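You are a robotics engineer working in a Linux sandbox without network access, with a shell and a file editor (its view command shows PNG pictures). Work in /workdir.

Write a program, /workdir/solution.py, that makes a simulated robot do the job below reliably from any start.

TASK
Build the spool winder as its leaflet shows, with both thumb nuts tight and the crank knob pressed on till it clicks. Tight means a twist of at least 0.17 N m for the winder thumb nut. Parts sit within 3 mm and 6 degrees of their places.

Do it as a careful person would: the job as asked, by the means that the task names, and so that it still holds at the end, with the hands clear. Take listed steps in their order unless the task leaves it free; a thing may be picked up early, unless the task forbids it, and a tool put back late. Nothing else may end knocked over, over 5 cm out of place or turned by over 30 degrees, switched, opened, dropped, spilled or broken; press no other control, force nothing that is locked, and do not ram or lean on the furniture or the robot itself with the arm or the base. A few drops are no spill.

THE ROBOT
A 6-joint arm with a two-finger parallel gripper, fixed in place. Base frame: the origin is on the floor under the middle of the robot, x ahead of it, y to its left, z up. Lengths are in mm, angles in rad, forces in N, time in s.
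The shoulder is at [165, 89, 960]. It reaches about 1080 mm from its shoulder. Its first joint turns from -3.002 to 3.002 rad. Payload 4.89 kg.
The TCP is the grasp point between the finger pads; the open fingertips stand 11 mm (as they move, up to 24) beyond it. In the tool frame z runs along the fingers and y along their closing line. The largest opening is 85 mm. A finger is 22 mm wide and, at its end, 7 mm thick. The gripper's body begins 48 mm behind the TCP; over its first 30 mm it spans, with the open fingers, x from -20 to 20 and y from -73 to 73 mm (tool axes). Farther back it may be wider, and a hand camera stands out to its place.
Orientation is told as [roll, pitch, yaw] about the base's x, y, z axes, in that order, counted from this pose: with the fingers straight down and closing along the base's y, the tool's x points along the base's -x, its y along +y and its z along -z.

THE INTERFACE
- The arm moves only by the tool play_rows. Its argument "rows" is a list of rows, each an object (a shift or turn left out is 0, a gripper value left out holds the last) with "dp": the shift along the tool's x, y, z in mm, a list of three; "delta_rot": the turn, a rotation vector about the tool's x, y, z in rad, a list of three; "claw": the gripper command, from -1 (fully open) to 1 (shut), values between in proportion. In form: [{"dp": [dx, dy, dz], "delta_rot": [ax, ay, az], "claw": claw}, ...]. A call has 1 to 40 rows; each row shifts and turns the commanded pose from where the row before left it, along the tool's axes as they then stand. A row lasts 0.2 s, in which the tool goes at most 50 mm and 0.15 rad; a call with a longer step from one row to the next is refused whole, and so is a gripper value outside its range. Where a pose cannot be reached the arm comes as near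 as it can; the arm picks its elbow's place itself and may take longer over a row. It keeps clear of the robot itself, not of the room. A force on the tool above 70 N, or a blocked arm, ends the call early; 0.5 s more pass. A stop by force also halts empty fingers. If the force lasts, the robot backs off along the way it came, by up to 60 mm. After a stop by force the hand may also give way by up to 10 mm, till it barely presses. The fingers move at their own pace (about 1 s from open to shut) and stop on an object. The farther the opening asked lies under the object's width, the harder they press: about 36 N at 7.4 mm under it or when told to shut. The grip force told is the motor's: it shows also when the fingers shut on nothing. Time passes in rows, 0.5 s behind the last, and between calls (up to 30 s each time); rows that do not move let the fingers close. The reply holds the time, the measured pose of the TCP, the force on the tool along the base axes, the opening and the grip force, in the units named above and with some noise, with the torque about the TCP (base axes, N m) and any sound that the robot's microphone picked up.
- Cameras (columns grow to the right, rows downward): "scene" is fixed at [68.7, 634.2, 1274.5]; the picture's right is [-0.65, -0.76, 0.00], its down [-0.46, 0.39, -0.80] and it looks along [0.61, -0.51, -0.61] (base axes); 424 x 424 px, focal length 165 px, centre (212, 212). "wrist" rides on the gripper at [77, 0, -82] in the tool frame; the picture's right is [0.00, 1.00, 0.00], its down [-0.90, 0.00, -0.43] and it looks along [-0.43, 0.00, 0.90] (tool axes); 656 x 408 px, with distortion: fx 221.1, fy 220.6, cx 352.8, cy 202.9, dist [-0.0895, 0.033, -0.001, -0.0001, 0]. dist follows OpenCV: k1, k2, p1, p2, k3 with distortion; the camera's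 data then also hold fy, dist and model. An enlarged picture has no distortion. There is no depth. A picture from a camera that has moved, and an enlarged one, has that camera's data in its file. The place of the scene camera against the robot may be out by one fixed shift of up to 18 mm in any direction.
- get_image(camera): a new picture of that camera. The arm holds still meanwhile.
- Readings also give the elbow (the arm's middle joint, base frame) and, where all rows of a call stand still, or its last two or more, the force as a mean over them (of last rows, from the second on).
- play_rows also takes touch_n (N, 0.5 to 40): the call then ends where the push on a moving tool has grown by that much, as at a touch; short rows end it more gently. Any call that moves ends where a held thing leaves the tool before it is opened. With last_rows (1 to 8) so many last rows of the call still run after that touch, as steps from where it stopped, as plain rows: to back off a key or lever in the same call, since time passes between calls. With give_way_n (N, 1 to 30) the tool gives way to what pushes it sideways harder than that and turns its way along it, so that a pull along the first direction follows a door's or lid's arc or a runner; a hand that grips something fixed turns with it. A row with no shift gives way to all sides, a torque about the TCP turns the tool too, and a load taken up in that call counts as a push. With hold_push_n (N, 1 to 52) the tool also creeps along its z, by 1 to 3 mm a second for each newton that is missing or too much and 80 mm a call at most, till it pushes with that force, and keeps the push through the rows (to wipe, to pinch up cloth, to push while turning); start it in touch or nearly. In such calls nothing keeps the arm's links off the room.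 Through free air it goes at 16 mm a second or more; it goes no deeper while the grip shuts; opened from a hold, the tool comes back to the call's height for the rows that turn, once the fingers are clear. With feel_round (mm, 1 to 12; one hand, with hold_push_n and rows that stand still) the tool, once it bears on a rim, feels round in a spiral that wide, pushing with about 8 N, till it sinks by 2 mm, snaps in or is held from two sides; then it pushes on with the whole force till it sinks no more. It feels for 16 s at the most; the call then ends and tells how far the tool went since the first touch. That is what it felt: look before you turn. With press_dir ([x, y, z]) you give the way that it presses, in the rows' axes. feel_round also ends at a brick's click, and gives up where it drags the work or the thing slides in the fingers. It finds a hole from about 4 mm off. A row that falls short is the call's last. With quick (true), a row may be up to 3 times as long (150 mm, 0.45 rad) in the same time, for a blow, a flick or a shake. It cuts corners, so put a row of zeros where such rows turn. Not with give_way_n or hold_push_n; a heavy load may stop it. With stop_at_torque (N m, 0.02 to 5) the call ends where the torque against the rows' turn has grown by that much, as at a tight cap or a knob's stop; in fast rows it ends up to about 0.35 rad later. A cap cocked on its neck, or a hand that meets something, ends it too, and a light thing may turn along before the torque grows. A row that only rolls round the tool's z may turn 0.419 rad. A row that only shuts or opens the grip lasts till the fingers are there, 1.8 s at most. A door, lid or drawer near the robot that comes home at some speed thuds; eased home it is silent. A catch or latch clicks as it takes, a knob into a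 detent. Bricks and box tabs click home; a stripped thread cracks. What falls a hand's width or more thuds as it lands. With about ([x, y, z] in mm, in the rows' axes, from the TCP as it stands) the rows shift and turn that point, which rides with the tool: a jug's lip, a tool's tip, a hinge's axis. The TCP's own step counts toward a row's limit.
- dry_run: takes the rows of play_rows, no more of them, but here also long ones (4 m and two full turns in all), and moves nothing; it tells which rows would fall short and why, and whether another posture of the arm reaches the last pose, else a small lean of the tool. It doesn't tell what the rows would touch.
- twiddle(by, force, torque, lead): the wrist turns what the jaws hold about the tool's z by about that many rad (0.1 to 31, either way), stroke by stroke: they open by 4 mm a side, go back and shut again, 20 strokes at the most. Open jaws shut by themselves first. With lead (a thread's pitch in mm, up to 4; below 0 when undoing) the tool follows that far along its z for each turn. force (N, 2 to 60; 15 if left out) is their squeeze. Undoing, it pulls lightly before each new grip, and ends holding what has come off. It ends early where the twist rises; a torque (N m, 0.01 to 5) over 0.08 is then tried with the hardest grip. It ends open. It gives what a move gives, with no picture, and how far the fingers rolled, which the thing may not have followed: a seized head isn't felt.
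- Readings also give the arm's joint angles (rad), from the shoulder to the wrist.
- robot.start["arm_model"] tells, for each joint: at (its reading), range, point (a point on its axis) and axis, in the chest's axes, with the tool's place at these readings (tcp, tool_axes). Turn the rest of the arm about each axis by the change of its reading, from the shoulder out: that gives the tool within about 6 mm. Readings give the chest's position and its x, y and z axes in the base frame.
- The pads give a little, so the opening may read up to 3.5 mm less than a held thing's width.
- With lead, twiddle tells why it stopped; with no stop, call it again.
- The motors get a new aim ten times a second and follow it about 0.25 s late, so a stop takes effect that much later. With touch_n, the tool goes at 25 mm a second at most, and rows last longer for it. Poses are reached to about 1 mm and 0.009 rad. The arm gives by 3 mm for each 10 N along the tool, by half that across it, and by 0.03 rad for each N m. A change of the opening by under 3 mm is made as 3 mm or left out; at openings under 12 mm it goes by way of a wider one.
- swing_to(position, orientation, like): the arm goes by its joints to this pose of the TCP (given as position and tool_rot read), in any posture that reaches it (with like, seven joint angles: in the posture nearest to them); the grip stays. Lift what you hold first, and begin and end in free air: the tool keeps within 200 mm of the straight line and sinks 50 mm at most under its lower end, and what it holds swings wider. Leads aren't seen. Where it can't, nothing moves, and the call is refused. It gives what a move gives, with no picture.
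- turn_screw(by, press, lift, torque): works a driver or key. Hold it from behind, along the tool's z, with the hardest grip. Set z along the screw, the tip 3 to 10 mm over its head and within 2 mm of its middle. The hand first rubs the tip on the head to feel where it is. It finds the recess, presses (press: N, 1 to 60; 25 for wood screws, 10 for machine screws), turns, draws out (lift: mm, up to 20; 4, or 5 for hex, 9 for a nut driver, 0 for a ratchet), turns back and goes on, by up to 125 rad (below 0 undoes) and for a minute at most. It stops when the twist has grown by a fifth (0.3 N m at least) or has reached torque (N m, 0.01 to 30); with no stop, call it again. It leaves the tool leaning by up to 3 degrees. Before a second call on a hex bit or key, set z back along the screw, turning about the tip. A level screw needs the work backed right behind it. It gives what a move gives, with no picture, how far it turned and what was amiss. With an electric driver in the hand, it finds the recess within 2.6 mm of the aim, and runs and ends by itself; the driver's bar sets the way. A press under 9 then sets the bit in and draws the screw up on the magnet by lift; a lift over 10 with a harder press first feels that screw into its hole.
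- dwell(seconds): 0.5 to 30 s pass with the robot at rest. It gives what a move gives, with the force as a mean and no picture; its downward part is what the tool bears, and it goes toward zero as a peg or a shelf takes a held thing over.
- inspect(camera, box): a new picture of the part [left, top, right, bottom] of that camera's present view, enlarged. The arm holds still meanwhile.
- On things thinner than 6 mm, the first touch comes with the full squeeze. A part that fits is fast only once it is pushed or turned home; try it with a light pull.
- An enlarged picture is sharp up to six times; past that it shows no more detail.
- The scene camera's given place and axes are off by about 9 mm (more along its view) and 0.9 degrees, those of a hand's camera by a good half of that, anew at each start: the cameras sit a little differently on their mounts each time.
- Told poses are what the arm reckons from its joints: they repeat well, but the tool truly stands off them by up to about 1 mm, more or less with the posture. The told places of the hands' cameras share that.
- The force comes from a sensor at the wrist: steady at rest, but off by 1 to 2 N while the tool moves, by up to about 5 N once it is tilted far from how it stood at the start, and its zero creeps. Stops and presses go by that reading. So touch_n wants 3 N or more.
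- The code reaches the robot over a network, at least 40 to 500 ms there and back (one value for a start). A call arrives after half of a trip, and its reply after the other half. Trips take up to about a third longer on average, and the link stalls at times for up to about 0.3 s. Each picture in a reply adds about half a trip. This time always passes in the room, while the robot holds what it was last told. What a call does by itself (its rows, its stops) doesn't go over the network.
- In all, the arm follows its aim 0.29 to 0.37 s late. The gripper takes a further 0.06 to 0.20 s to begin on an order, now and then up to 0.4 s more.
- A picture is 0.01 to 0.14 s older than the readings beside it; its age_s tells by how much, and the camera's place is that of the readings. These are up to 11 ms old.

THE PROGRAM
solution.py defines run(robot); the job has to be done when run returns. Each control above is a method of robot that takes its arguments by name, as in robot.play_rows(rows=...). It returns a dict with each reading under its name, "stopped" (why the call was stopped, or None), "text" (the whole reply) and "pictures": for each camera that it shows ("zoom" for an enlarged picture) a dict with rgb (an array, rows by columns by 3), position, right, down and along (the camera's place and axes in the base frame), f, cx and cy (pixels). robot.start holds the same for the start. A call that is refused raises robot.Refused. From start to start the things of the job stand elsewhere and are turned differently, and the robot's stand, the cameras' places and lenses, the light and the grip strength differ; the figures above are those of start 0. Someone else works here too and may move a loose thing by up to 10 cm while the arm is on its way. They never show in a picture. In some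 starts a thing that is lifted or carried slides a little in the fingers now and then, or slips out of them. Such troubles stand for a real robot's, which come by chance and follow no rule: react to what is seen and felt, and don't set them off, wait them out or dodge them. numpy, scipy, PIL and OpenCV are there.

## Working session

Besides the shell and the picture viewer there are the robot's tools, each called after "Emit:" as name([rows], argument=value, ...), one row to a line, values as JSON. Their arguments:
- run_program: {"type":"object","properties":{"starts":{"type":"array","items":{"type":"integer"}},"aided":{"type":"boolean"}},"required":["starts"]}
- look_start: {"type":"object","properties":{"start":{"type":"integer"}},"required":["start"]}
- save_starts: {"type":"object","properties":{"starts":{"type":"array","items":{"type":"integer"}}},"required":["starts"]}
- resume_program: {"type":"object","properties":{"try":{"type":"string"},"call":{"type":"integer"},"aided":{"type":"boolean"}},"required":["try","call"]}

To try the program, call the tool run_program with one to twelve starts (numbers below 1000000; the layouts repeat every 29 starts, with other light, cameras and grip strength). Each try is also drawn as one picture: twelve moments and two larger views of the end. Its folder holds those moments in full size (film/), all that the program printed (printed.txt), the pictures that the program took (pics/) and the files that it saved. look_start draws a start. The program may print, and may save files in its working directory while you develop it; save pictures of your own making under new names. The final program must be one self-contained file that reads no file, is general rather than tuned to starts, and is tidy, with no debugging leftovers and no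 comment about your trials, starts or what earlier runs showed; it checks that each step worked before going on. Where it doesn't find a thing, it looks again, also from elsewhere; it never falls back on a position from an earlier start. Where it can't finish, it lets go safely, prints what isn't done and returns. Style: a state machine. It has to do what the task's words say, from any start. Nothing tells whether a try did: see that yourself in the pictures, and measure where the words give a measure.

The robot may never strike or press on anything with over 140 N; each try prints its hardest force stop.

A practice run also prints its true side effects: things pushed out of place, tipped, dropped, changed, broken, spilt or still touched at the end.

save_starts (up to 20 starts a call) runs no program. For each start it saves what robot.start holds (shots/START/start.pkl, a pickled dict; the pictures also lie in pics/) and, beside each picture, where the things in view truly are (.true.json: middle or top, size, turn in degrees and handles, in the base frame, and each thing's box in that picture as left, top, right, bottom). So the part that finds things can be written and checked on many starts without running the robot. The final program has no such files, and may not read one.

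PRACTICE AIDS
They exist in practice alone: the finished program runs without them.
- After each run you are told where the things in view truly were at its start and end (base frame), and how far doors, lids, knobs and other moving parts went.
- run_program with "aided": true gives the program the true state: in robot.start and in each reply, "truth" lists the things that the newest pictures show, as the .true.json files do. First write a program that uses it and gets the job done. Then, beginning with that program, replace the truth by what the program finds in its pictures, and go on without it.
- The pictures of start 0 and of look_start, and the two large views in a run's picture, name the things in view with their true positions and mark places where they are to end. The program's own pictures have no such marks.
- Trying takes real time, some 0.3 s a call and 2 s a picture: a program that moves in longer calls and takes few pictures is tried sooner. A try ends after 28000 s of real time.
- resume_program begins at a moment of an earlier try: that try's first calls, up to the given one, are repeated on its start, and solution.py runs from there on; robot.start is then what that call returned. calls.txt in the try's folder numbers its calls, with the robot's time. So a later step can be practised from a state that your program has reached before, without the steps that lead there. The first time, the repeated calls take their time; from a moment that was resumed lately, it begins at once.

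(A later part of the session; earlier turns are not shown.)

```bash
cd /workdir; cat dev/p3_kit.py dev/p4_parts.py dev/p5_world.py
```

```text
# ----------------------------------------------------------------------------- the kit

AXLE_HOLES = [vec(x, 0.0, 0.0) for x in (-75.95, -18.65, 38.65, 80.95)]
POST_HOLE = vec(-5.95, 58.0, 0.0)
STUDS = [vec(-135.95, 0.0, 0.0), vec(135.95, 0.0, 0.0)]
PLATE_HOLES = np.array(AXLE_HOLES + [POST_HOLE])
BRIDGE_LENGTH = 300.0
BOARD, TABLE = -16.0, -25.0
BOARD_X, BOARD_Y = (-398.0, 402.0), (-200.2, 139.8)
PLATE_X, PLATE_Y = (-150.0, 152.0), (-46.0, 72.0)
RACK_LIMITS = (190.2, 390.2), (90.5, 117.0), (BOARD, BOARD + 14.0)
RACK_PLACES = [vec(206.2 + 42.0 * k, 104.0, BOARD) for k in range(5)]


def fixtures_shape():
    """The kit's board with its plate, rack, studs, rests and pins."""
    shape = Shape().block(BOARD_X, BOARD_Y, (TABLE, BOARD)).block(PLATE_X, PLATE_Y, (BOARD, 0))
    shape.block(*RACK_LIMITS)
    for stud in STUDS:
        shape.turned([(2.9, 0), (2.9, 58)], at=stud[:2])
    for x in (-98.5, 100.5):
        shape.block((x - 5, x + 5), (-154, -95), (BOARD, BOARD + 10))
    for place in grid(206.2 + 55.0 * np.arange(4), (-22.3, 37.6)):
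        shape.turned([(2, BOARD), (2, BOARD + 6)], at=place)
    return shape.turned([(4.6, BOARD), (4.6, BOARD + 6)], at=(335.3, -116.0))


FIXTURES = fixtures_shape()
RACK = Shape().block(*RACK_LIMITS)
STUD = Shape().turned([(2.9, -58), (2.9, -0.9), (2.0, 0)], rims=(0, 2))
BRIDGE_REST = vec(0.0, -125.0, BOARD + 10.0)
SURROUNDINGS = Shape().block((-800, 800), (350, 500), (TABLE, 270)).block((650, 800), (-450, 500), (TABLE, 270))


def plate_shape():
    shape = Shape()
    for hole in AXLE_HOLES:
        shape.bore(4.05, 0.0, at=hole[:2])
    return shape.bore(5.05, 0.0, at=POST_HOLE[:2])


def blobs(mask, least=1):
    """The pixel coordinates of each connected region."""
    labels, _ = ndimage.label(mask)
    found = []
    for k, box in enumerate(ndimage.find_objects(labels)):
        rows, columns = np.nonzero(labels[box] == k + 1)
        if len(rows) >= least:
            found.append(np.column_stack([columns + box[1].start, rows + box[0].start]).astype(float))
    return found


def spot_bridge(picture, viewer):
    """The pose of a level teal bar of the bridge's proportions, y pointing away from the viewer."""
    best = None
    for pixels in blobs(likeness(picture.smooth, "teal") > 0.5, 150):
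        if picture.rays(pixels)[:, 2].max() > -0.2 or not picture.contains(pixels).all():
            continue
        flat = picture.on_level(pixels, picture.camera.p[2] - 400.0)
        middle, sides, angle = cv2.minAreaRect(flat[:, :2].astype(np.float32))
        misfit = abs(np.log(max(sides) / max(min(sides), 1.0) / 7.3))
        scale = (BRIDGE_LENGTH + 2.0) / max(sides)
        if misfit < 0.3 and 0.4 < scale < 2.0 and (best is None or misfit < best[0]):
            place = picture.camera.p + (vec(*middle, flat[0, 2]) - picture.camera.p) * scale
            yaw = np.radians(angle) + (np.pi / 2 if sides[1] > sides[0] else 0.0)
            if heading(yaw + np.pi / 2) @ (place - viewer) < 0:
                yaw += np.pi
            best = misfit, Pose(place, turn(UP * yaw))


def spot_plate(picture, level):
    """The kit frame from the pattern of the plate's five holes, which lie near this level."""
    grey = np.log(picture.smooth.mean(2) + 10.0)
    size = 2.6 * picture.f / (picture.camera.p[2] - level)
    dark = cv2.GaussianBlur(grey, (0, 0), 2 * size) - cv2.GaussianBlur(grey, (0, 0), 0.7 * size)
    rows, columns = np.nonzero((dark == ndimage.maximum_filter(dark, int(4 * size))) & (dark > 0.06))
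    order = np.argsort(-dark[rows, columns])[:80]
    spots = picture.on_level(np.column_stack([columns, rows])[order], level) @ vec(1, 0, 0).astype(complex)
    spots += 1j * picture.on_level(np.column_stack([columns, rows])[order], level)[:, 1]
    model = PLATE_HOLES[:, 0] + 1j * PLATE_HOLES[:, 1]
    best = None
    for first in spots:
        for last in spots:
            factor = (last - first) / (model[3] - model[0])
            if 0.85 < abs(factor) < 1.15:
                misfit = np.abs((first + factor * (model - model[0]))[:, None] - spots).min(1).max()
                if misfit < 2.5 and (best is None or misfit < best[0]):
                    origin = first - factor * model[0]
                    place = picture.camera.p + (vec(origin.real, origin.imag, level) - picture.camera.p) / abs(factor)
                    best = misfit, Pose(place, turn(UP * np.angle(factor)))


def plate_holes_in(picture, kit):
    """Where the picture shows the plate's holes, or None."""
    shape = plate_shape()
    _, guess = search(shape, [kit], grid(span(16, 0.5), span(16, 0.5), [0]), [EdgeMaps(picture, None, kit.p)])[0]
    fit = refine(shape, guess, [picture], (3, 3, 8, 0.015, 0.015, 0.02), reaches=(3.0, 2.5, 1.5, 0.8, 0.5))
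    return picture.project(fit.pose.apply(PLATE_HOLES)) if fit.quality > 0.4 and fit.share > 0.7 else None


def adjust(sightings, kit, level=None):
    """The camera's mounting error and the kit frame that explain all sightings of the plate."""
    def unpack(x):
        place = kit.p + x[6:9] if level is None else vec(*(kit.p + x[6:9])[:2], level)
        return Pose(x[:3], turn(x[3:6])), Pose(place, turn(UP * x[9]) @ kit.R)

    def misses(x):
        mount, frame = unpack(x)
        parts = [x[:3] / 200, x[3:6], x[8:9] / 1000]
        for picture, pixels in sightings:
            picture.camera = picture.told @ mount
            parts.append((picture.project(frame.apply(PLATE_HOLES)) - pixels).ravel() / picture.scale_at(frame.p))
        return np.concatenate(parts)

    result = least_squares(misses, np.zeros(10), x_scale=[1, 1, 1, .005, .005, .005, 1, 1, 1, .005],
                           loss="soft_l1", f_scale=0.3)
    return (*unpack(result.x), float(np.sqrt(np.mean(result.fun ** 2))))


def white_balance(picture, kit):
    """Channel gains that make the plate neutral and the board of a standard brightness."""
    def median(x, y, z):
        return np.median(sample(picture.smooth, picture.project(kit.apply(grid(x, y, [z])))[None])[0], axis=0)

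    plate = median(span(110, 5), 20 + span(12, 4), 0.0)
    wood = median(span(140, 5), -75 + span(12, 4), -16.0)
    gains = plate.mean() / plate * vec(0.965, 0.995, 1.04)
    return gains * 175.0 / (wood * gains).max()


# ----------------------------------------------------------------------------- the parts

@dataclass(eq=False)
class Kind:
    """A kind of part. The pads take it by the cylinder of this width between the two heights."""
    name: str
    shape: Shape
    width: float
    zone: tuple
    spin: float = 0.0            # the period of its looks about its axis; 0 when it is round
    reversible: bool = False     # either end may point up
    teeth: tuple = ()            # (tip radius, bottom, top) of each ring of teeth
    peg_offset: float = 0.0      # how far along x the peg on its top stands from its axis

    def __post_init__(self):
        self.bulk = Shape()
        self.bulk.solids, self.bulk.corners = list(self.shape.solids), list(self.shape.corners)
        for radius, bottom, top in self.teeth:
            self.bulk.turned([(radius, bottom), (radius, top)], rims=())
        corners = self.bulk.vertices
        self.height = corners[:, 2].max()
        self.centre = (corners.min(0) + corners.max(0)) / 2
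        self.radius = np.linalg.norm(corners - self.centre, axis=1).max()
        self.points = np.vstack([corners, self.shape.samples[::2, :3]])
        self.stands = self.height < 3.0 * self.width or self.radius > 100.0 or bool(self.teeth)
        self.lies = self.radius < 25.0 or not self.stands
        self.peg = vec(self.peg_offset, 0.0, self.height)


def gear_shape(colour, root, shaft):
    return Shape(colour).turned([(root, 0), (root, 10.5), (10, 10.5), (10, shaft)], rims=(1, 2, 3))


def with_square(shape, z):
    side = (-6.25, 6.25)
    return shape.block(side, side, (z, z + 12.9)).block(side, side, (z + 12.9, z + 15.4), taper=1.3)


def bridge_shape():
    shape = Shape("teal", spacing=2.5).block((-149.9, 149.9), (-18.9, 18.9), (0, 9.8))
    for place, radius in zip(STUDS + AXLE_HOLES, (3.45, 3.45, 10.6, 4.5, 4.5, 10.6)):
        shape.bore(radius, 0, 9.8, at=place[:2])
    return shape


def crank_shape():
    shape = Shape("orange").turned([(13, 0), (13, 12)]).block((10, CRANK_ARM), (-8, 8), (0, 11.3))
    shape.turned([(8, 0), (8, 11.3)], at=(CRANK_ARM, 0), rims=())
    shape.turned([(4, 11.3), (4, 27), (3, 28)], at=(CRANK_ARM, 0), kind=METAL)
    for k, z in product(range(4), (0, 12)):
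        side, along = 6.5 * heading(k * np.pi / 2), 6.5 * heading((k + 1) * np.pi / 2)
        shape.line(side - along + UP * z, side + along + UP * z, side, HOLE)
    return shape


CRANK_ARM = 36.0
AXLE = Kind("axle", Shape().turned([(2.8, 0), (4, 1.2), (4, 52.6), (2.7, 53.8)]), 8, (2, 52), reversible=True)
SPACER = Kind("spacer", Shape("white").turned([(9, 0), (9, 11.7)]).bore(4.6, 0, 11.7), 18, (0, 11.7), reversible=True)
CRANK_GEAR = Kind("crank gear", with_square(gear_shape("orange", 35.3, 44.3), 44.3), 20, (10.5, 44),
                  spin=np.pi / 2, teeth=((42, 0, 10.5),))
DOUBLE_GEAR = Kind("double gear", Shape("blue").turned(
    [(14.2, 0), (14.2, 12), (32.2, 12), (32.2, 22.5), (9.9, 22.5), (9.9, 32.3)], rims=(3, 4, 5)).bore(4.25, 0, 32.3),
    20, (22.5, 32.3), teeth=((21, 0, 12), (39, 12, 22.5)))
IDLER_GEAR = Kind("idler gear", gear_shape("yellow", 17.3, 20.4).bore(4.25, 0, 20.4), 20, (10.5, 20.4),
                  teeth=((24, 0, 10.5),))
SPINDLE_GEAR = Kind("spindle gear", with_square(gear_shape("green", 17.3, 32.1), 32.1), 20, (10.5, 32),
                    spin=np.pi / 2, teeth=((24, 0, 10.5),))
PILLAR = Kind("pillar", Shape("black").turned([(8.9, 0), (8.9, 33.7)]).bore(3.3, 0, 33.7), 18, (0, 33.7), reversible=True)
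BRIDGE = Kind("bridge", bridge_shape(), 38, (0, 9.8), spin=2 * np.pi, reversible=True)
NUT = Kind("thumb nut", Shape("red").turned([(7, 0), (7, 4)], rims=(0,), kind=METAL)
           .turned([(11.85, 4), (11.85, 14)]).bore(3.6, 0, 14), 24, (4, 14))
CRANK = Kind("crank", crank_shape(), 26, (0, 12), spin=2 * np.pi, peg_offset=CRANK_ARM)
HUB = Kind("spool hub", Shape("white").turned(
    [(13.1, 0), (13.1, 20.5), (35.9, 20.5), (35.9, 24.5), (26, 24.5), (26, 50), (21.9, 61.6)], rims=(0, 2, 3, 4, 6)),
    52, (24.5, 50))
POST = Kind("guide post", Shape("purple").turned([(5, 0), (5, 11), (7.85, 11), (7.85, 97.3)], rims=(0, 2, 3))
            .turned([(3, 97.3), (3, 114.7), (2.2, 115.6)], rims=(0, 2), kind=METAL), 16, (11, 97))
KNOB = Kind("crank knob", Shape("black").turned([(9.8, 0), (9.8, 16.5), (10.85, 24.5), (8.6, 29.6)], rims=(0, 3))
            .bulge(10.85, 24.5).bore(4.25, 0), 20.5, (0, 26))
ROLLER = Kind("guide roller", Shape("pink").turned(
    [(12.9, 0), (12.9, 4.5), (9, 6), (9, 10), (12.9, 11.5), (12.9, 16)], rims=(0, 1, 4, 5)).bore(3.4, 0, 16),
    26, (0, 16), reversible=True)
STOCK = {AXLE: 4, SPACER: 2, CRANK_GEAR: 1, DOUBLE_GEAR: 1, IDLER_GEAR: 1, SPINDLE_GEAR: 1, PILLAR: 2, BRIDGE: 1,
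         NUT: 2, CRANK: 1, HUB: 1, POST: 1, KNOB: 1, ROLLER: 1}


def lookalikes(kind):
    return (PILLAR, KNOB) if kind in (PILLAR, KNOB) else (kind,)


def rest_on(kind, R, place):
    """The part turned by R, its centre over the place and its lowest point at the place's height."""
    pose = Pose(place - R @ kind.centre, R)
    return pose.shifted(UP * (place[2] - pose.apply(kind.points)[:, 2].min()))


@dataclass(eq=False)
class Part:
    kind: Kind
    pose: Pose
    placed: bool = False
    measured: bool = False
    fallen: bool = False

    @property
    def centre(self):
        return self.pose.apply(self.kind.centre)

    @property
    def leeway(self):
        """How far from its last known place the part may be."""
        return np.clip(8.0 + 0.5 * self.kind.radius, 18.0, 32.0) if self.fallen else 8.0

    def overlaps(self, other):
        return any(a.kind.bulk.reaches(a.pose.inverse().apply([b.centre]), 4.0) for a, b in ((self, other), (other, self)))


# ----------------------------------------------------------------------------- keeping clear

def box_points(x, y, z, spacing):
    """Points on the faces of a box."""
    axes = [np.linspace(low, high, int(np.ceil((high - low) / spacing)) + 1) for low, high in (x, y, z)]
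    points = grid(*axes)
    return points[((points == points.min(0)) | (points == points.max(0))).any(1)]


@lru_cache(maxsize=None)
def hand_points(opening):
    """Points on the fingers and on the rest of the hand, in the tool frame."""
    half, tip = opening / 2, fingertip(opening)
    finger = np.vstack([box_points((-11, 11), (half, half + 7.5), (tip - 38, tip), 3.7),
                        box_points((-8, 8), (half + 7.5, half + 15), (tip - 36, tip - 6), 4.0),
                        box_points((-19, 19), (half, half + 32), (tip - 60, tip - 38), 7.0)])
    link = box_points((-20, 20), (0, max(half + 32, 62)), (-90, -48), 8.0)
    barrel = [radius * heading(a) + UP * z for z in np.arange(-180, -89, 9) for a in np.arange(28) * np.pi / 14
              for radius in ((38.0,) if z < -90 else (20.0, 29.0, 38.0))]
    body = np.vstack([box_points((60, 94), (-12, 12), (-112, -81), 8.0), box_points((36, 60), (-12, 12), (-115, -95), 8.0),
                      box_points((-53, -29), (-15, 15), (-117, -82), 8.0), barrel])
    mirror = vec(1, -1, 1)
    return np.vstack([finger, finger * mirror]), np.vstack([link, link * mirror, body])


class Terrain:
    """The height of everything that the hand has to keep clear of, over a grid in the kit frame."""

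    CORNER, SIZE = vec(-800.0, -450.0), (950, 1600)
    TIGHT, ROOMY, WIDE, ARM = 1, 5, 20, 46

    def __init__(self, kit, kin, solids, cloths):
        self.back, self.kin, self.maps = kit.inverse(), kin, {}
        self.heights = np.maximum(np.full(self.SIZE, TABLE, np.float32), cloths)
        for corners in solids:
            local = self.back.apply(corners)
            cells = np.rint((cv2.convexHull(local[:, :2].astype(np.float32))[:, 0] - self.CORNER) * 16).astype(np.int32)
            low = np.clip(cells.min(0) // 16, 0, None)
            patch = self.heights[low[1]:max(cells[:, 1].max() // 16 + 2, 0), low[0]:max(cells[:, 0].max() // 16 + 2, 0)]
            if patch.size:
                mask = cv2.fillConvexPoly(np.zeros(patch.shape, np.uint8), cells - 16 * low, 1, shift=4)
                patch[mask > 0] = np.maximum(patch[mask > 0], local[:, 2].max())

    def gaps(self, points, margin):
        """How far each point stands above all that lies within the margin round it."""
        if margin not in self.maps:
            outline = cv2.MORPH_ELLIPSE if 1 < margin <= self.ROOMY else cv2.MORPH_RECT
            self.maps[margin] = cv2.dilate(self.heights, cv2.getStructuringElement(outline, (2 * margin + 1,) * 2))
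        local = self.back.apply(points)
        cells = np.clip(np.rint(local[:, :2] - self.CORNER).astype(int), 0, np.array(self.SIZE[::-1]) - 1)
        return local[:, 2] - self.maps[margin][cells[:, 1], cells[:, 0]]

    def levels(self, points):
        return np.asarray(points)[:, 2] - self.gaps(points, self.TIGHT)

    def hit(self, eye, point):
        """Where the sight line through the point first comes near something."""
        line = point + unit(point - eye) * np.arange(-110.0, 30.0)[:, None]
        return line[np.argmax(np.r_[self.gaps(line[:-1], self.TIGHT) < 8.0, True])]

    def hand_gap(self, tool, opening, margin):
        fingers, body = hand_points(round(opening))
        return min(self.gaps(tool.apply(fingers), margin).min(),
                   self.gaps(tool.apply(body), max(margin, self.ROOMY)).min() - 4.0)

    def arm_gap(self, tool):
        return self.gaps(self.kin.solve(tool)[2], self.ARM).min() - self.ARM

    def hides(self, point, eye, beyond):
        """The share of sight lines to a small patch round the point that something blocks."""
        sight = unit(eye - point)
        patch = point + grid(span(8, 4), span(8, 4), [0]) @ frame_along(sight).T
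        lines = patch[:, None] + sight * np.arange(beyond, 150.0, 3.0)[:, None]
        return float((self.gaps(lines.reshape(-1, 3), self.TIGHT).reshape(len(patch), -1).min(1) < 0).mean())


class World:
    """What is known of the kit, the parts and the things round them."""

    def __init__(self, kin, kit):
        self.kin, self.kit, self.parts = kin, kit, []
        self.cloths = np.full(Terrain.SIZE, BOARD + 62.0, np.float32)

    def lacks(self, kind):
        alike = lookalikes(kind)
        return sum(part.kind in alike for part in self.parts) < sum(map(STOCK.get, alike))

    def terrain(self, *without):
        solids = [self.kit.apply(corners) for shape in (FIXTURES, SURROUNDINGS) for corners in shape.corners]
        solids += [part.pose.apply(corners) for part in self.parts if part not in without
                   for corners in part.kind.bulk.corners]
        return Terrain(self.kit, self.kin, solids, self.cloths)

    def ground(self, points):
        """The height of the plate, the board or the table under the points."""
        x, y, _ = self.kit.inverse().apply(points).T
        on = [(x > left) & (x < right) & (y > front) & (y < back)
              for (left, right), (front, back) in ((PLATE_X, PLATE_Y), (BOARD_X, BOARD_Y))]
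        return self.kit.p[2] + np.select(on, (0.0, BOARD), TABLE)

    def rested(self, kind, R, point):
        """The pose of a part turned by R that rests on the ground with its centre over the point."""
        return rest_on(kind, R, vec(*point[:2], self.ground([point])[0]))

    def follow_board(self, shift):
        """Takes up a small shift of the board, which slides on the table with all that stands on it."""
        for part in self.parts:
            if self.ground([part.centre])[0] > self.kit.p[2] + BOARD - 1.0:
                part.pose = part.pose.shifted(shift)
        self.kit = self.kit.shifted(shift)

    def free_places(self, part, R, avoid):
        """Poses on the board where the part, turned by R, can rest with room round it, the handiest first."""
        terrain, rest = self.terrain(part), rest_on(part.kind, R, np.zeros(3))
        spots = self.kit.apply(grid(np.arange(-370, 380, 10), np.arange(-175, 120, 10), [BOARD]))
        outline = cv2.convexHull(rest.apply(part.kind.points)[:, :2].astype(np.float32))[:, 0]
        outline = np.column_stack([outline, np.zeros(len(outline))])[::len(outline) // 24 + 1]
        rim = outline / np.linalg.norm(outline, axis=1, keepdims=True)
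        points = spots[:, None] + np.vstack([outline + 18.0 * rim, outline * 0.7, outline * 0.3])
        flat = terrain.gaps(points.reshape(-1, 3), terrain.WIDE).reshape(len(spots), -1).min(1) > -1.0
        under = (spots[:, None] + outline + 15.0 * rim).reshape(-1, 3)
        inside = self.ground(under).reshape(len(spots), -1).min(1) > spots[:, 2] - 1.0
        chosen = []
        for spot in sorted(spots[flat & inside], key=lambda spot: norm(spot - self.kit.p) + 0.5 * norm(spot - part.centre)):
            if (len(chosen) < 3 and all(norm(spot - other) > 60.0 for other in chosen)
                    and all(norm(spot - other) > 100.0 + part.kind.radius for other in avoid)
                    and self.kin.solve(Pose(spot + UP * 40.0, tool_rotation(self.kin.azimuth(spot))))[0] > 40.0):
                chosen.append(spot)
        return [rest.shifted(spot) for spot in chosen]

    def blockers(self, point, without=None):
        """The shapes near this point that can hide something."""
        return [(FIXTURES, self.kit)] + [(part.kind.bulk, part.pose) for part in self.parts if part is not without
                                         and norm(part.centre - point) < part.kind.radius + 110.0]


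class Pilot:
    """Takes the hand, with what it holds, from place to place above the terrain."""

    def __init__(self, arm, eye, world):
        self.arm, self.eye, self.world, self.kin = arm, eye, world, arm.kin

    def go(self, poses, **options):
        stopped = self.arm.follow(poses, **options)
        if stopped:
            raise Setback("the arm stopped on its way: " + stopped)

    def travel(self, goal, terrain, load=None, opening=None):
        """Rises as far as the way needs, goes round the first joint and sinks to the goal."""
        openings = {self.arm.opening, opening or self.arm.opening}

        def lowest_safe(pose):
            gap = min(terrain.arm_gap(pose) - 20.0, *(terrain.hand_gap(pose, width, terrain.WIDE) for width in openings))
            if load is not None:
                gap = min(gap, terrain.gaps(pose.apply(load), terrain.WIDE).min())
            return pose.p[2] + max(0.0, 18.0 - gap)

        path = [self.arm.aim] + self.arm.arc(self.arm.aim, goal, step=25.0)
        levels = ndimage.maximum_filter1d([lowest_safe(pose) for pose in path], 5, mode="nearest")
        levels = np.minimum(np.maximum.accumulate(levels), np.maximum.accumulate(levels[::-1])[::-1])
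        path = [pose.shifted(UP * (level - pose.p[2])) for pose, level in zip(path, levels)]
        if path[0].p[2] > self.arm.aim.p[2] + 2.0:
            self.go(self.arm.line(self.arm.aim, path[0], 20.0))
        path[0] = self.arm.aim
        way = [pose for a, b in zip(path, path[1:]) for pose in self.arm.line(a, b, 45.0, 0.14)]
        if path[-1].p[2] > goal.p[2] + 2.0:
            self.go(way, opening=opening)
            way, opening = self.arm.line(self.arm.aim, goal, 20.0), None
        self.go(way, opening=opening, rest=1)
        self.arm.aim = self.arm.pose
        if norm(goal.p - self.arm.aim.p) > 4.0:
            self.arm.settle(goal)
        if norm(goal.p - self.arm.aim.p) > 4.0:
            raise Setback("the arm fell short of a pose")

    def can_look_from(self, tool, terrain):
        return (self.kin.allows(tool) and terrain.hand_gap(tool, MAX_OPENING, terrain.WIDE) > 15.0
                and terrain.arm_gap(tool) > 40.0)

    def look_from(self, point, yaw, slant, distance, terrain):
        """Takes the camera to the nearest thing to this view that the arm can reach."""
        azimuth = self.kin.azimuth(point)
        for share, more in ((1.0, 0.0), (1.0, 0.15), (1.0, 0.3), (0.5, 0.3), (0.5, 0.5), (0.0, 0.5), (0.0, 0.7)):
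            for lean in (-0.25, 0.1):
                tool = self.eye.viewpoint(point, azimuth + share * wrap(yaw - azimuth), slant + more, distance,
                                          slant + more + lean)
                if self.can_look_from(tool, terrain):
                    return self.travel(tool, terrain, opening=MAX_OPENING)
        raise Setback("no place to look from")

    def study(self, point, radius, count, terrain, earlier=(), slant=0.6):
        """Close pictures of the ball round the point, from well separated and open sides."""
        azimuth, views = self.kin.azimuth(point), []
        for side, steep, further in grid(span(2.4, 0.4), (slant - 0.3, slant, slant + 0.3), (0, 70, 140)):
            for lean in (-0.35, -0.05):
                tool = self.eye.viewpoint(point, azimuth + side, steep, 185.0 + radius + further, steep + lean)
                if self.can_look_from(tool, terrain):
                    camera = tool.apply(CAMERA_IN_TOOL.p)
                    cost = (0.12 * abs(side) + 0.8 * abs(steep - slant) + further / 300
                            + 1.5 * terrain.hides(point, camera, min(radius, 20.0)))
                    views.append((cost, unit(camera - point), tool))
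                    break
        if not views:
            raise Setback("no place to look from")
        sights, pictures = [unit(picture.camera.p - point) for picture in earlier], []
        for _ in range(count):
            _, sight, tool = min(views, key=lambda view: view[0] + sum(
                3.0 * max(0.0, 0.8 - angle_between(view[1], other)) for other in sights))
            sights.append(sight)
            self.travel(tool, terrain, opening=MAX_OPENING)
            pictures.append(self.eye.close_up(point, radius))
        return pictures
```

```bash
cd /workdir; cp -r dev tmp/dev_ctx9_start; grep -n "\.rgb" dev/p*.py; cat dev/p7_gauge.py
```

```text
dev/p1_core.py:287:        self.rgb = np.asarray(data["rgb"], np.float32) * np.asarray(gains, np.float32)
dev/p1_core.py:288:        self.smooth = cv2.GaussianBlur(self.rgb, (0, 0), 0.9)
dev/p1_core.py:293:        self.size = np.array(self.rgb.shape[1::-1])


# ----------------------------------------------------------------------------- measuring the parts

def best_of(fits):
    return max(fits, key=lambda fit: fit.quality)


def polish(kind, pose, pictures, blockers, spreads=(3.0, 3.0, 3.0, 0.15, 0.15, 0.15)):
    """Fits a part's whole pose, with the turn of its square where it has one."""
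    reaches = (3.5,) * int(kind.radius > 25.0) + (2.0, 1.2, 0.7, 0.5)
    fit = refine(kind.shape, pose, pictures, spreads, pivot=kind.centre, reaches=reaches, blockers=blockers)
    if 0.0 < kind.spin < np.pi:
        fit = best_of(judge(kind.shape, fit.pose.spun(a), pictures, blockers) for a in np.arange(0.0, kind.spin, 0.08))
        fit = refine(kind.shape, fit.pose, pictures, spreads, pivot=kind.centre, reaches=reaches[-3:], blockers=blockers)
    return fit


def flipped(kind, pose):
    return pose @ Pose(UP * kind.height, turn([np.pi, 0.0, 0.0]))


def tidied(kind, pose, world):
    """The same pose, stood upright or laid flat if it nearly is; a round part gets a level y axis."""
    if kind.reversible and pose.axis[2] < 0:
        pose = flipped(kind, pose)
    centre, level = pose.apply(kind.centre), unit(np.cross(UP, pose.axis) + 1e-9 * world.kit.R[:, 1])
    if pose.tilt < min(0.045, 1.0 / kind.radius):
        R = turn(swing_between(pose.axis, UP)) @ pose.R if kind.spin else world.kit.R
    elif kind.spin:
        R = pose.R
    else:
        R = np.column_stack([np.cross(level, pose.axis), level, pose.axis])
        flat = world.rested(kind, turn(level * (np.pi / 2 - pose.tilt)) @ R, centre)
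        if kind.reversible and pose.axis[2] < 0.08 and norm(flat.apply(kind.centre) - centre) < 1.2:
            return flat
    return Pose(centre - R @ kind.centre, R)


class Gauge:
    """Measures loose, held and placed parts in close pictures."""

    def __init__(self, pilot):
        self.pilot, self.world, self.eye, self.arm = pilot, pilot.world, pilot.eye, pilot.arm

    def candidates(self, kind, part, pictures, thorough):
        """Fits of a part of this kind about where the part was last seen."""
        point, blockers = part.centre, self.world.blockers(part.centre, part)
        turns = [part.pose.R, flipped(kind, part.pose).R][:1 if kind.reversible else 2]
        if kind.spin > np.pi:
            turns += [R @ turn(UP * np.pi) for R in turns]
        if thorough and kind.spin > np.pi:
            turns += attitudes(kind, (0.0, 0.3, np.pi / 2, 2.8), 6)
        elif thorough:
            turns += attitudes(kind, np.arange(13) * np.pi / 12, 20)
        rise, across = 21.0 if part.fallen else 9.0 if thorough else 4.0, span(part.leeway, 0.7 + 0.2 * part.fallen)
        maps = edge_maps(pictures, kind.shape.colour, point, kind.radius + part.leeway + 3.0)
        ranked = search(kind.shape, [Pose(point - R @ kind.centre, R) for R in turns],
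                        grid(across, across, span(rise, 1.0 + part.fallen / 2)), maps)
        starts = []
        for _, pose in ranked:
            if len(starts) < 6 and all(norm(rotvec_of(pose.R @ other.R.T)) > 0.4 if kind.spin > np.pi
                                       else angle_between(pose.axis, other.axis) > 0.4 for other in starts):
                starts.append(pose)
        if thorough and kind.lies:
            lying = [self.world.rested(kind, R, point) for R in attitudes(kind, (np.pi / 2,), 64)]
            starts += [pose for _, pose in search(kind.shape, lying, grid(across, across, [0]), maps)[:2]]
        if thorough and not kind.stands:
            swings, shifts = grid(span(0.13, 0.06), span(0.13, 0.06), [0]), grid(*[span(6.0, 0.6)] * 3)
            starts = [search(kind.shape, [pose.turned(pose.R @ swing, pose.apply(kind.centre)) for swing in swings], shifts, maps)[0][1]
                      for pose in starts]
        return [polish(kind, pose, pictures, blockers) for pose in starts]

    def identify(self, part, pictures, kinds, thorough):
        """The best kind and fit for the part, and its lead over any reading that differs from it.

        A fit counts less where it is half hidden, floats, is sunk in the kit or shows another part.
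        """
        terrain, twins = self.world.terrain(part), [other for other in self.world.parts if other.kind in kinds and other is not part]
        found = [(kind, fit) for kind in kinds for fit in self.candidates(kind, part, pictures, thorough)]
        for kind, fit in found:
            points = fit.pose.apply(kind.points)
            fit.quality *= np.sqrt(min(fit.share / 0.75, 1.0))
            if terrain.gaps(points, terrain.TIGHT).min() > 4.0:
                fit.quality *= 0.75
            local, upright = terrain.back.apply(points), fit.pose.tilt < 0.65 or kind.reversible and fit.pose.tilt > 2.5
            if (not upright and (FIXTURES.reaches(local, -1.6) or local[:, 2].min() < TABLE - 3.0)
                    or any(norm(other.centre - fit.pose.apply(kind.centre)) < 0.4 * kind.width for other in twins)):
                fit.quality *= 0.5
        kind, fit = max(found, key=lambda item: item[1].quality)
        period = np.pi if kind.reversible else 2 * np.pi
        rivals = [other.quality for other_kind, other in found if other_kind is not kind
                  or abs(wrap(angle_between(other.pose.axis, fit.pose.axis), period)) > 0.25]
        return kind, fit, fit.quality - max(rivals, default=0.0)

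    def locate(self, part):
        """Measures a loose part, and tells it from its lookalike. Returns whether it is there."""
        terrain, pictures = self.world.terrain(), []
        radius = min(part.kind.radius + 1.25 * part.leeway, 170.0)
        least = {None: 0.35, "white": 0.42}.get(part.kind.shape.colour, 0.27)
        for count in (2, 1, 1):
            pictures += self.pilot.study(part.centre, radius, count, terrain, pictures)
            for thorough in (True,) if part.fallen else (False, True):
                kind, fit, lead = self.identify(part, pictures, lookalikes(part.kind), thorough)
                LOG("locate", kind.name, len(pictures), thorough, "q %.2f lead %.2f tilt %.0f" % (fit.quality, lead, np.degrees(fit.pose.tilt)))
                enough, margin = (least + 0.15, 0.15) if thorough else (max(least + 0.08, 0.44), 0.12)
                sure = fit.quality > enough and lead > margin * fit.quality
                if sure:
                    break
            if sure:
                break
            if fit.quality < (least if len(pictures) == 4 else 0.7 * least):
                return False
            if part.fallen and fit.quality > least:
                part.kind, part.pose = kind, fit.pose
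        part.kind, part.pose = kind, tidied(kind, fit.pose, self.world)
        part.measured, part.fallen = True, False
        return True

    def last_look(self, part):
        """Whether the part still lies where it was measured; takes up a small difference."""
        kind = part.kind
        picture = self.eye.close_up(part.centre, kind.radius + 4.0)
        fit = refine(kind.shape, part.pose, [picture], (0.7, 0.7, 0.2, 0, 0, 0), blockers=self.world.blockers(part.centre, part))
        LOG("last look q %.2f share %.2f" % (fit.quality, fit.share), (fit.pose.p - part.pose.p).round(2))
        if fit.share < 0.25:
            return True
        if fit.quality < 0.16 or norm(fit.pose.p - part.pose.p) > 2.0:
            return False
        part.pose = fit.pose
        return True

    def in_hand(self, kind, held, grip):
        """The held part's pose in the tool frame, as far as a picture shows that it has changed.

        The part may have slid out along the fingers, sunk, or swung between the pads.
        """
        tool = self.arm.pose
        pose, pivot = tool @ held, held.inverse().apply(grip)
        picture = self.eye.close_up(pose.apply(kind.centre), min(kind.radius + 8.0, 80.0))
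        spreads = (1.0, 0.4, 1.0, 0.01, 0.025, 0.06 if kind.spin else 0.0)

        def fits(shifts, swings):
            for shift in shifts:
                for swing in swings:
                    guess = pose.turned(tool.R[:, 1] * swing, tool.apply(grip)).shifted(shift)
                    fit = refine(kind.shape, guess, [picture], spreads, axes=tool.R, pivot=pivot)
                    astray = (fit.pose.apply(pivot) - guess.apply(pivot)) @ unit(np.cross(tool.R[:, 1], UP))
                    fit.quality -= 0.004 * norm(shift) + 0.06 * bool(swing) + min(0.04 * astray ** 2, 0.08)
                    yield fit

        ways = [-UP, tool.axis] if tool.axis[2] > -0.95 else [-UP]
        slides = [np.zeros(3)] + [way * length for way in ways for length in (2.5, 5.0, 7.5, 10.0, 13.0)]
        fit = best_of(fits(slides, [0.0]))
        if fit.quality < 0.35:
            fit = best_of([fit, *fits(slides, (-0.45, -0.3, -0.18, -0.08, 0.08, 0.18, 0.3, 0.45))])
        new = tool.inverse() @ fit.pose
        LOG("in hand q %.2f share %.2f" % (fit.quality, fit.share), (new.apply(pivot) - grip).round(2), np.degrees(rotvec_of(new.R @ held.R.T)).round(1))
        return new if fit.quality > 0.22 else held

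    def sight(self, shape, pose, top, part=None):
        """The pose of a peg or hole; top is the point of its shape on the axis, at a known height."""
        middle, terrain, pictures = pose.apply(top), self.world.terrain(), []
        blockers = self.world.blockers(middle, part)
        spins = np.arange(0.0, part.kind.spin, 0.07) if part and part.kind.spin else [0.0]
        radius = 26.0 + (0.6 * part.kind.peg_offset if part else 0.0)
        for count in (2, 1, 1):
            pictures += self.pilot.study(middle - UP * 6.0, radius, count, terrain, pictures, slant=0.45)
            maps = edge_maps(pictures, shape.colour, middle, radius + 4.0)
            ranked = search(shape, [pose.spun(spin) for spin in spins], grid(span(8, 0.5), span(8, 0.5), [0]), maps, blockers)
            fit = best_of(refine(shape, guess, pictures, (2, 2, 0.3, 0.015, 0.015, 0.1), pivot=top, blockers=blockers)
                          for guess in [pose] + [guess for _, guess in ranked[:3]])
            LOG("sight q %.2f" % fit.quality, (fit.pose.apply(top) - middle).round(2), "spin %.0f" % np.degrees(rotvec_of(fit.pose.R @ pose.R.T)[2]))
            if fit.quality > 0.35:
                return fit.pose
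        raise Setback("the peg or hole for the part is not seen where it should be")

    def on_seat(self, part, seat, reach):
        """The fit of a part that was put on this seat, within reach of it and wherever along its peg it stands."""
        kind, terrain, pictures = part.kind, self.world.terrain(), []
        point, blockers = seat.apply(kind.centre), self.world.blockers(seat.p, part)
        for count in (2, 1):
            pictures += self.pilot.study(point + UP * 4.0, kind.radius + reach + 7.0, count, terrain, pictures, slant=0.7)
            maps = edge_maps(pictures, kind.shape.colour, point, kind.radius + reach + 17.0)
            shifts = grid(span(reach, 0.6), span(reach, 0.6), np.arange(-3, 20, 0.6))
            _, start = search(kind.shape, [seat], shifts, maps, blockers)[0]
            fit = best_of(polish(kind, pose, pictures, blockers, (2, 2, 3, 0.05, 0.05, 0.1)) for pose in (seat, start))
            LOG("on seat q %.2f" % fit.quality, (self.world.kit.R.T @ (fit.pose.p - seat.p)).round(2), "tilt %.1f" % np.degrees(fit.pose.tilt))
            if fit.quality > 0.35:
                break
        return fit
```

```bash
cd /workdir; cat dev/p8_grasp.py
```

```text
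# ----------------------------------------------------------------------------- planning a grasp

SPINS = np.arange(24) * np.pi / 12
THIN = 10.0          # a lying part thinner than this is taken with the fingertips on the ground
PUSH_SLACK = 8.0     # how far the fingertips go before they meet a part that they push


@dataclass(eq=False)
class Hold:
    """A way for the pads to take a part: its pose and the grip's middle, in the tool frame."""
    cost: float
    held: Pose
    grip: np.ndarray
    width: float

    @property
    def attitude(self):
        return self.held.R.tobytes()

    @property
    def by_ends(self):
        return abs(self.held.axis[1]) > 0.5


@lru_cache(maxsize=None)
def side_holds(kind, width, low, high):
    """The holds that close across a cylinder of the part, the firmest and straightest first.

    A long part that the camera would see end on cannot be measured well in the hand.
    """
    tip, line = fingertip(width), np.outer(np.linspace(low, high, 160), UP)
    found = []
    for slant in np.radians(span(150, 10)):
        R = turn([0.0, slant, 0.0]) @ TOOL_DOWN
        heights = np.arange(max(low - 3.0, high - 32.0), high + 3.0, 2.0 if slant else 1.0) + 0.7
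        end_on = angle_between(R[:, 2], CAMERA_IN_TOOL.p - UP * tip) < 0.15
        asides = span(12, 2) if slant else span(4, 4)
        if width < THIN:
            corner = 11.0 * abs(np.cos(slant)) - width / 2 + vec(0.8, 1.3)
            asides = np.r_[asides, corner, -corner]
        for height, aside in grid(heights, asides):
            held = Pose(UP * tip - R @ vec(aside, 0.0, height), R)
            x, _, z = held.apply(line).T
            inside = np.minimum(11.0 - np.abs(x), np.minimum(tip - z, z - tip + 36.0))
            length = (inside > 1.0).mean() * (high - low)
            if length > min(4.5, 0.3 * width) and inside.max() > min(3.5, 0.22 * width) and held.apply(kind.peg)[2] > -32.0:
                cost = (0.2 * abs(slant) + 3.0 / min(length, 20.0) + 3.0 / min(inside.max(), 9.0) + 0.002 * length
                        + (0.15 if slant else 0.02 * abs(aside)) + end_on * (kind.height / 120.0) ** 2)
                found.append(Hold(cost, held, held.apply(line[inside > 1.0].mean(0)), width))
    return sorted(found, key=lambda hold: hold.cost)


def holds(kind):
    return side_holds(kind, kind.width, *kind.zone)


@lru_cache(maxsize=None)
def end_holds(kind):
    """The holds that take a lying part by its two ends."""
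    tip, found = fingertip(kind.height), []
    for side, spin, depth, aside in grid((-1, 1), SPINS[:3] / 3, np.arange(-0.5, kind.width / 2 - 1.0), span(9, 3)):
        grip, R = vec(aside, 0.0, tip - depth), turn([side * np.pi / 2, 0.0, 0.0]) @ turn(UP * spin)
        found.append(Hold(6.0 / (depth + 4.0) + 0.04 * abs(aside), Pose(grip - R @ kind.centre, R), grip, kind.height))
    return sorted(found, key=lambda hold: hold.cost)


@dataclass
class Stance:
    """Where the tool stands, how wide its fingers open there, and how far short of the seat it lets go."""
    cost: float
    tool: Pose
    opening: float
    drop: float


@dataclass
class Plan:
    cost: float
    pick: Stance
    place: Stance
    held: Pose
    hold: Hold

    @property
    def goal(self):
        return self.place.tool @ self.held


class Planner:
    """Finds a hold with which the hand has room both to take a part and to put it in its place."""

    ROOM = ((0.0, 12.0, 4), (0.15, 9.0, 2), (0.45, 6.0, 1), (0.9, 4.0, 0))    # cost, spare opening, margin

    def __init__(self, world, part, *without):
        self.world, self.kin, self.part, self.kind = world, world.kin, part, part.kind
        self.terrain = world.terrain(part, *without)
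        self.ends = [part.pose]
        if self.kind.reversible and part.pose.tilt > 1.0:
            self.ends.append(flipped(self.kind, part.pose))
        self.known_picks, self.at_pick = {}, {}

    def posture_cost(self, tool):
        """The cost of the arm's posture, or None where the pose is too flat or far out of reach."""
        lean, sideways = np.pi - tool.tilt, abs(tool.R[2, 1])
        if lean > 1.15 or sideways > 0.5:
            return None
        spare, roll, _ = self.kin.solve(tool)
        if spare < -25.0 or abs(roll) > self.kin.roll_limit:
            return None
        return 0.02 * roll ** 2 + 0.5 * lean ** 2 + 2.0 * sideways ** 2 + 0.3 * ramp(spare, 30.0, 0.0)

    def clears_part(self, tool, held, width):
        """Whether the fingers pass the part itself when they come straight down to this hold."""
        points = held.inverse().apply(np.vstack(hand_points(round(width + 3))))
        points = points[np.linalg.norm(points - self.kind.centre, axis=1) < self.kind.radius + 25.0]
        up = (tool @ held).R[2]
        return not any(self.kind.bulk.reaches(points + rise * up, 1.2) for rise in (0.0, 8.0, 20.0))

    def stance(self, tool, width, cost, drops):
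        least = 0.4 if width < THIN else 1.5
        for drop in drops:
            raised = tool.shifted(UP * drop)

            def fits(spare, margin):
                return all(self.terrain.hand_gap(raised, width + extra, margin) > least for extra in (0.0, spare))

            if (fits(*self.ROOM[-1][1:]) and self.kin.allows(raised) and self.kin.allows(tool.shifted(UP * 70.0))
                    and (arm_gap := self.terrain.arm_gap(raised)) > 5.0):
                room, spare = next((room, spare) for room, spare, margin in self.ROOM if fits(spare, margin))
                return Stance(cost + room + 0.06 * drop + ramp(arm_gap, 40.0, 0.0), tool, width + spare, drop)
        return None

    def stances(self, poses, hold, postures, drops=(0.0,)):
        """The stances with room for this hold at each spin of the poses, the best first."""
        back = hold.held.inverse()
        if hold.attitude not in postures:
            spun = [(k, pose.spun(spin)) for pose in poses for k, spin in enumerate(SPINS)]
            postures[hold.attitude] = [(k, pose, self.posture_cost(pose @ back)) for k, pose in spun]
        found = [(k, self.stance(pose @ back, hold.width, cost, drops))
                 for k, pose, cost in postures[hold.attitude] if cost is not None]
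        return sorted((item for item in found if item[1]), key=lambda item: item[1].cost)

    def picks(self, hold):
        """The stances from which the part can be taken with this hold, each with its spin's number."""
        if hold not in self.known_picks:
            self.known_picks[hold] = [(k, pick) for k, pick in self.stances(self.ends, hold, self.at_pick)
                                      if self.clears_part(pick.tool, hold.held.spun(-SPINS[k]), hold.width)]
        return self.known_picks[hold]

    def plan(self, choice, seat, period=0.0, drops=(0.0,)):
        """The best plan, with a hold of this choice, to the seat or to one spun by a multiple of period."""
        stride, best, at_place = max(1, round(period / SPINS[1])), None, {}
        for hold in choice:
            if best and hold.cost >= best.cost:
                break
            if hold.attitude in at_place and all(cost is None for _, _, cost in at_place[hold.attitude]):
                continue
            picks = self.picks(hold)
            if not picks or best and hold.cost + picks[0][1].cost >= best.cost:
                continue
            for j, place in self.stances([seat], hold, at_place, drops):
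                for k, pick in picks:
                    cost = hold.cost + pick.cost + place.cost
                    if (j - k) % stride == 0 and (best is None or cost < best.cost):
                        best = Plan(cost, pick, place, hold.held.spun(-SPINS[k]), hold)
        return best

    def ways_to_park(self):
        """The choices of holds that can take the part, each with the tilt at which to set it down."""
        kind = self.kind
        ways = [(holds(kind), tilt) for tilt, rests in ((0.0, kind.stands), (np.pi / 2, kind.lies)) if rests]
        if kind.lies and kind.height < 60.0 and self.part.pose.tilt > 1.0:
            ways.append((end_holds(kind), np.pi / 2))
        return [(choice, tilt) for choice, tilt in ways if any(map(self.picks, choice))]

    def parkings(self, avoid=()):
        """Plans that stand the part up on a free place of the board or, failing that, lay it down there."""
        away = bearing(self.world.kit.R[:, 1])
        for choice, tilt in self.ways_to_park():
            for way in (0.0, 0.8, -0.8, 1.57, -1.57) if tilt else (0.0,):
                R = turn(UP * (away + way)) @ turn([0.0, -tilt, 0.0]) if tilt else self.world.kit.R
                for place in self.world.free_places(self.part, R, avoid):
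                    if plan := self.plan(choice, place, self.kind.spin if self.kind is BRIDGE else 0.0):
                        yield plan

    def turn_over(self):
        """A plan that lets an overturned part go as nearly upright as the wrist allows, so that it tips onto its foot."""
        kind, plans = self.kind, []
        rims = [side_holds(kind, 2 * radius - 1.0, low, high) for radius, low, high in kind.teeth if radius < 30.0]
        for place in self.world.free_places(self.part, self.world.kit.R, ())[:2]:
            for hold, lean in product(chain(holds(kind), *rims), (-0.75, -0.55, 1.15)):
                for k, pick in self.picks(hold)[:1]:
                    held = hold.held.spun(-SPINS[k])
                    goal = self.world.rested(kind, tool_rotation(self.kin.azimuth(place.p), lean) @ held.R, place.p)
                    if goal.tilt < 1.3 and (stance := self.stance(goal @ held.inverse(), hold.width, 0.0, (0.0, 10.0, 20.0))):
                        plans.append(Plan(hold.cost + pick.cost + stance.cost + 5.0 * goal.tilt ** 2, pick, stance, held, hold))
        return min(plans, key=lambda plan: plan.cost, default=None)

    def supposing(self, pose):
        """The planner for the part once it has been moved to this pose."""
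        return Planner(self.world, Part(self.kind, pose), self.part)

    def pushes(self):
        """Ways to slide the part with the shut fingertips to where it can be taken: the first tool pose and the shift."""
        pose, centre, terrain = self.part.pose, self.part.centre, self.terrain
        points = pose.apply(self.kind.points)
        sunk = min(terrain.gaps(points, 0).min(), 0.0) - 1.5
        settled = turn(swing_between(pose.axis, UP)) @ pose.R if pose.tilt < 0.6 else pose.R
        for length, angle in grid((40.0, 100.0, 210.0, 290.0), SPINS[::2] + bearing(self.world.kit.R[:, 0])):
            way = heading(angle)
            path = np.outer(np.linspace(0.0, length, int(length / 5)), way)
            if terrain.gaps((points + path[:, None]).reshape(-1, 3), 0).min() < sunk:
                continue
            tip = centre + way * (((points - centre) @ way).min() - 11.0 - PUSH_SLACK)
            turns = [tool_rotation(angle + spin) for spin in SPINS[::6]] + [tool_rotation(self.kin.azimuth(tip), 0.7)]
            for aside, R in product((0.0, 5.0, -5.0), turns):
                tool = Pose(tip + aside * np.cross(UP, way) - R[:, 2] * fingertip(0.0), R)
                rise = 2.5 - min(terrain.hand_gap(tool.shifted(step), 0.0, 2) for step in path[::2])
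                ends = [tool.shifted(step + UP * rise) for step in path[[0, -1]]]
                if rise < 2.0 and all(self.kin.allows(end) and terrain.arm_gap(end) > 5.0 for end in ends):
                    if self.supposing(self.world.rested(self.kind, settled, centre + way * (length - PUSH_SLACK))).ways_to_park():
                        yield ends[0], path[-1]
                    break

    def drags(self):
        """Ways for the shut fingertips, set on top of a lying part, to roll it from an edge or to tip it
        onto its foot: the tool pose for the first touch and the shift.
        """
        kind, pose, terrain = self.kind, self.part.pose, self.terrain
        if abs(pose.axis[2]) > 0.3:
            return

        def room(way):
            return sum(terrain.gaps(pose.apply(kind.points) + length * way, 0).min() > -2.5 for length in range(4, 64, 4))

        along = unit(pose.axis * vec(1, 1, 0))
        way = max((np.cross(along, UP), np.cross(UP, along)), key=room) if kind.lies else -along
        top = pose.apply(UP * np.mean(kind.zone)) + UP * (kind.width / 2 + fingertip(0.0))
        for roll, spin in grid(np.arange(15.0, 2.0, -1.0), SPINS):
            ahead = 11.0 * abs(np.cos(spin)) + 7.0 * abs(np.sin(spin)) - 1.0 - roll
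            ends = [Pose(top + way * length, tool_rotation(bearing(way) + spin)) for length in (ahead, ahead + 2.0 * roll)]
            if ahead > -5.5 and all(terrain.hand_gap(end, 0.0, 1) > 1.5 and self.kin.allows(end) and terrain.arm_gap(end) > 5.0
                                    for end in ends):
                yield ends[0], way * 2.0 * roll
```

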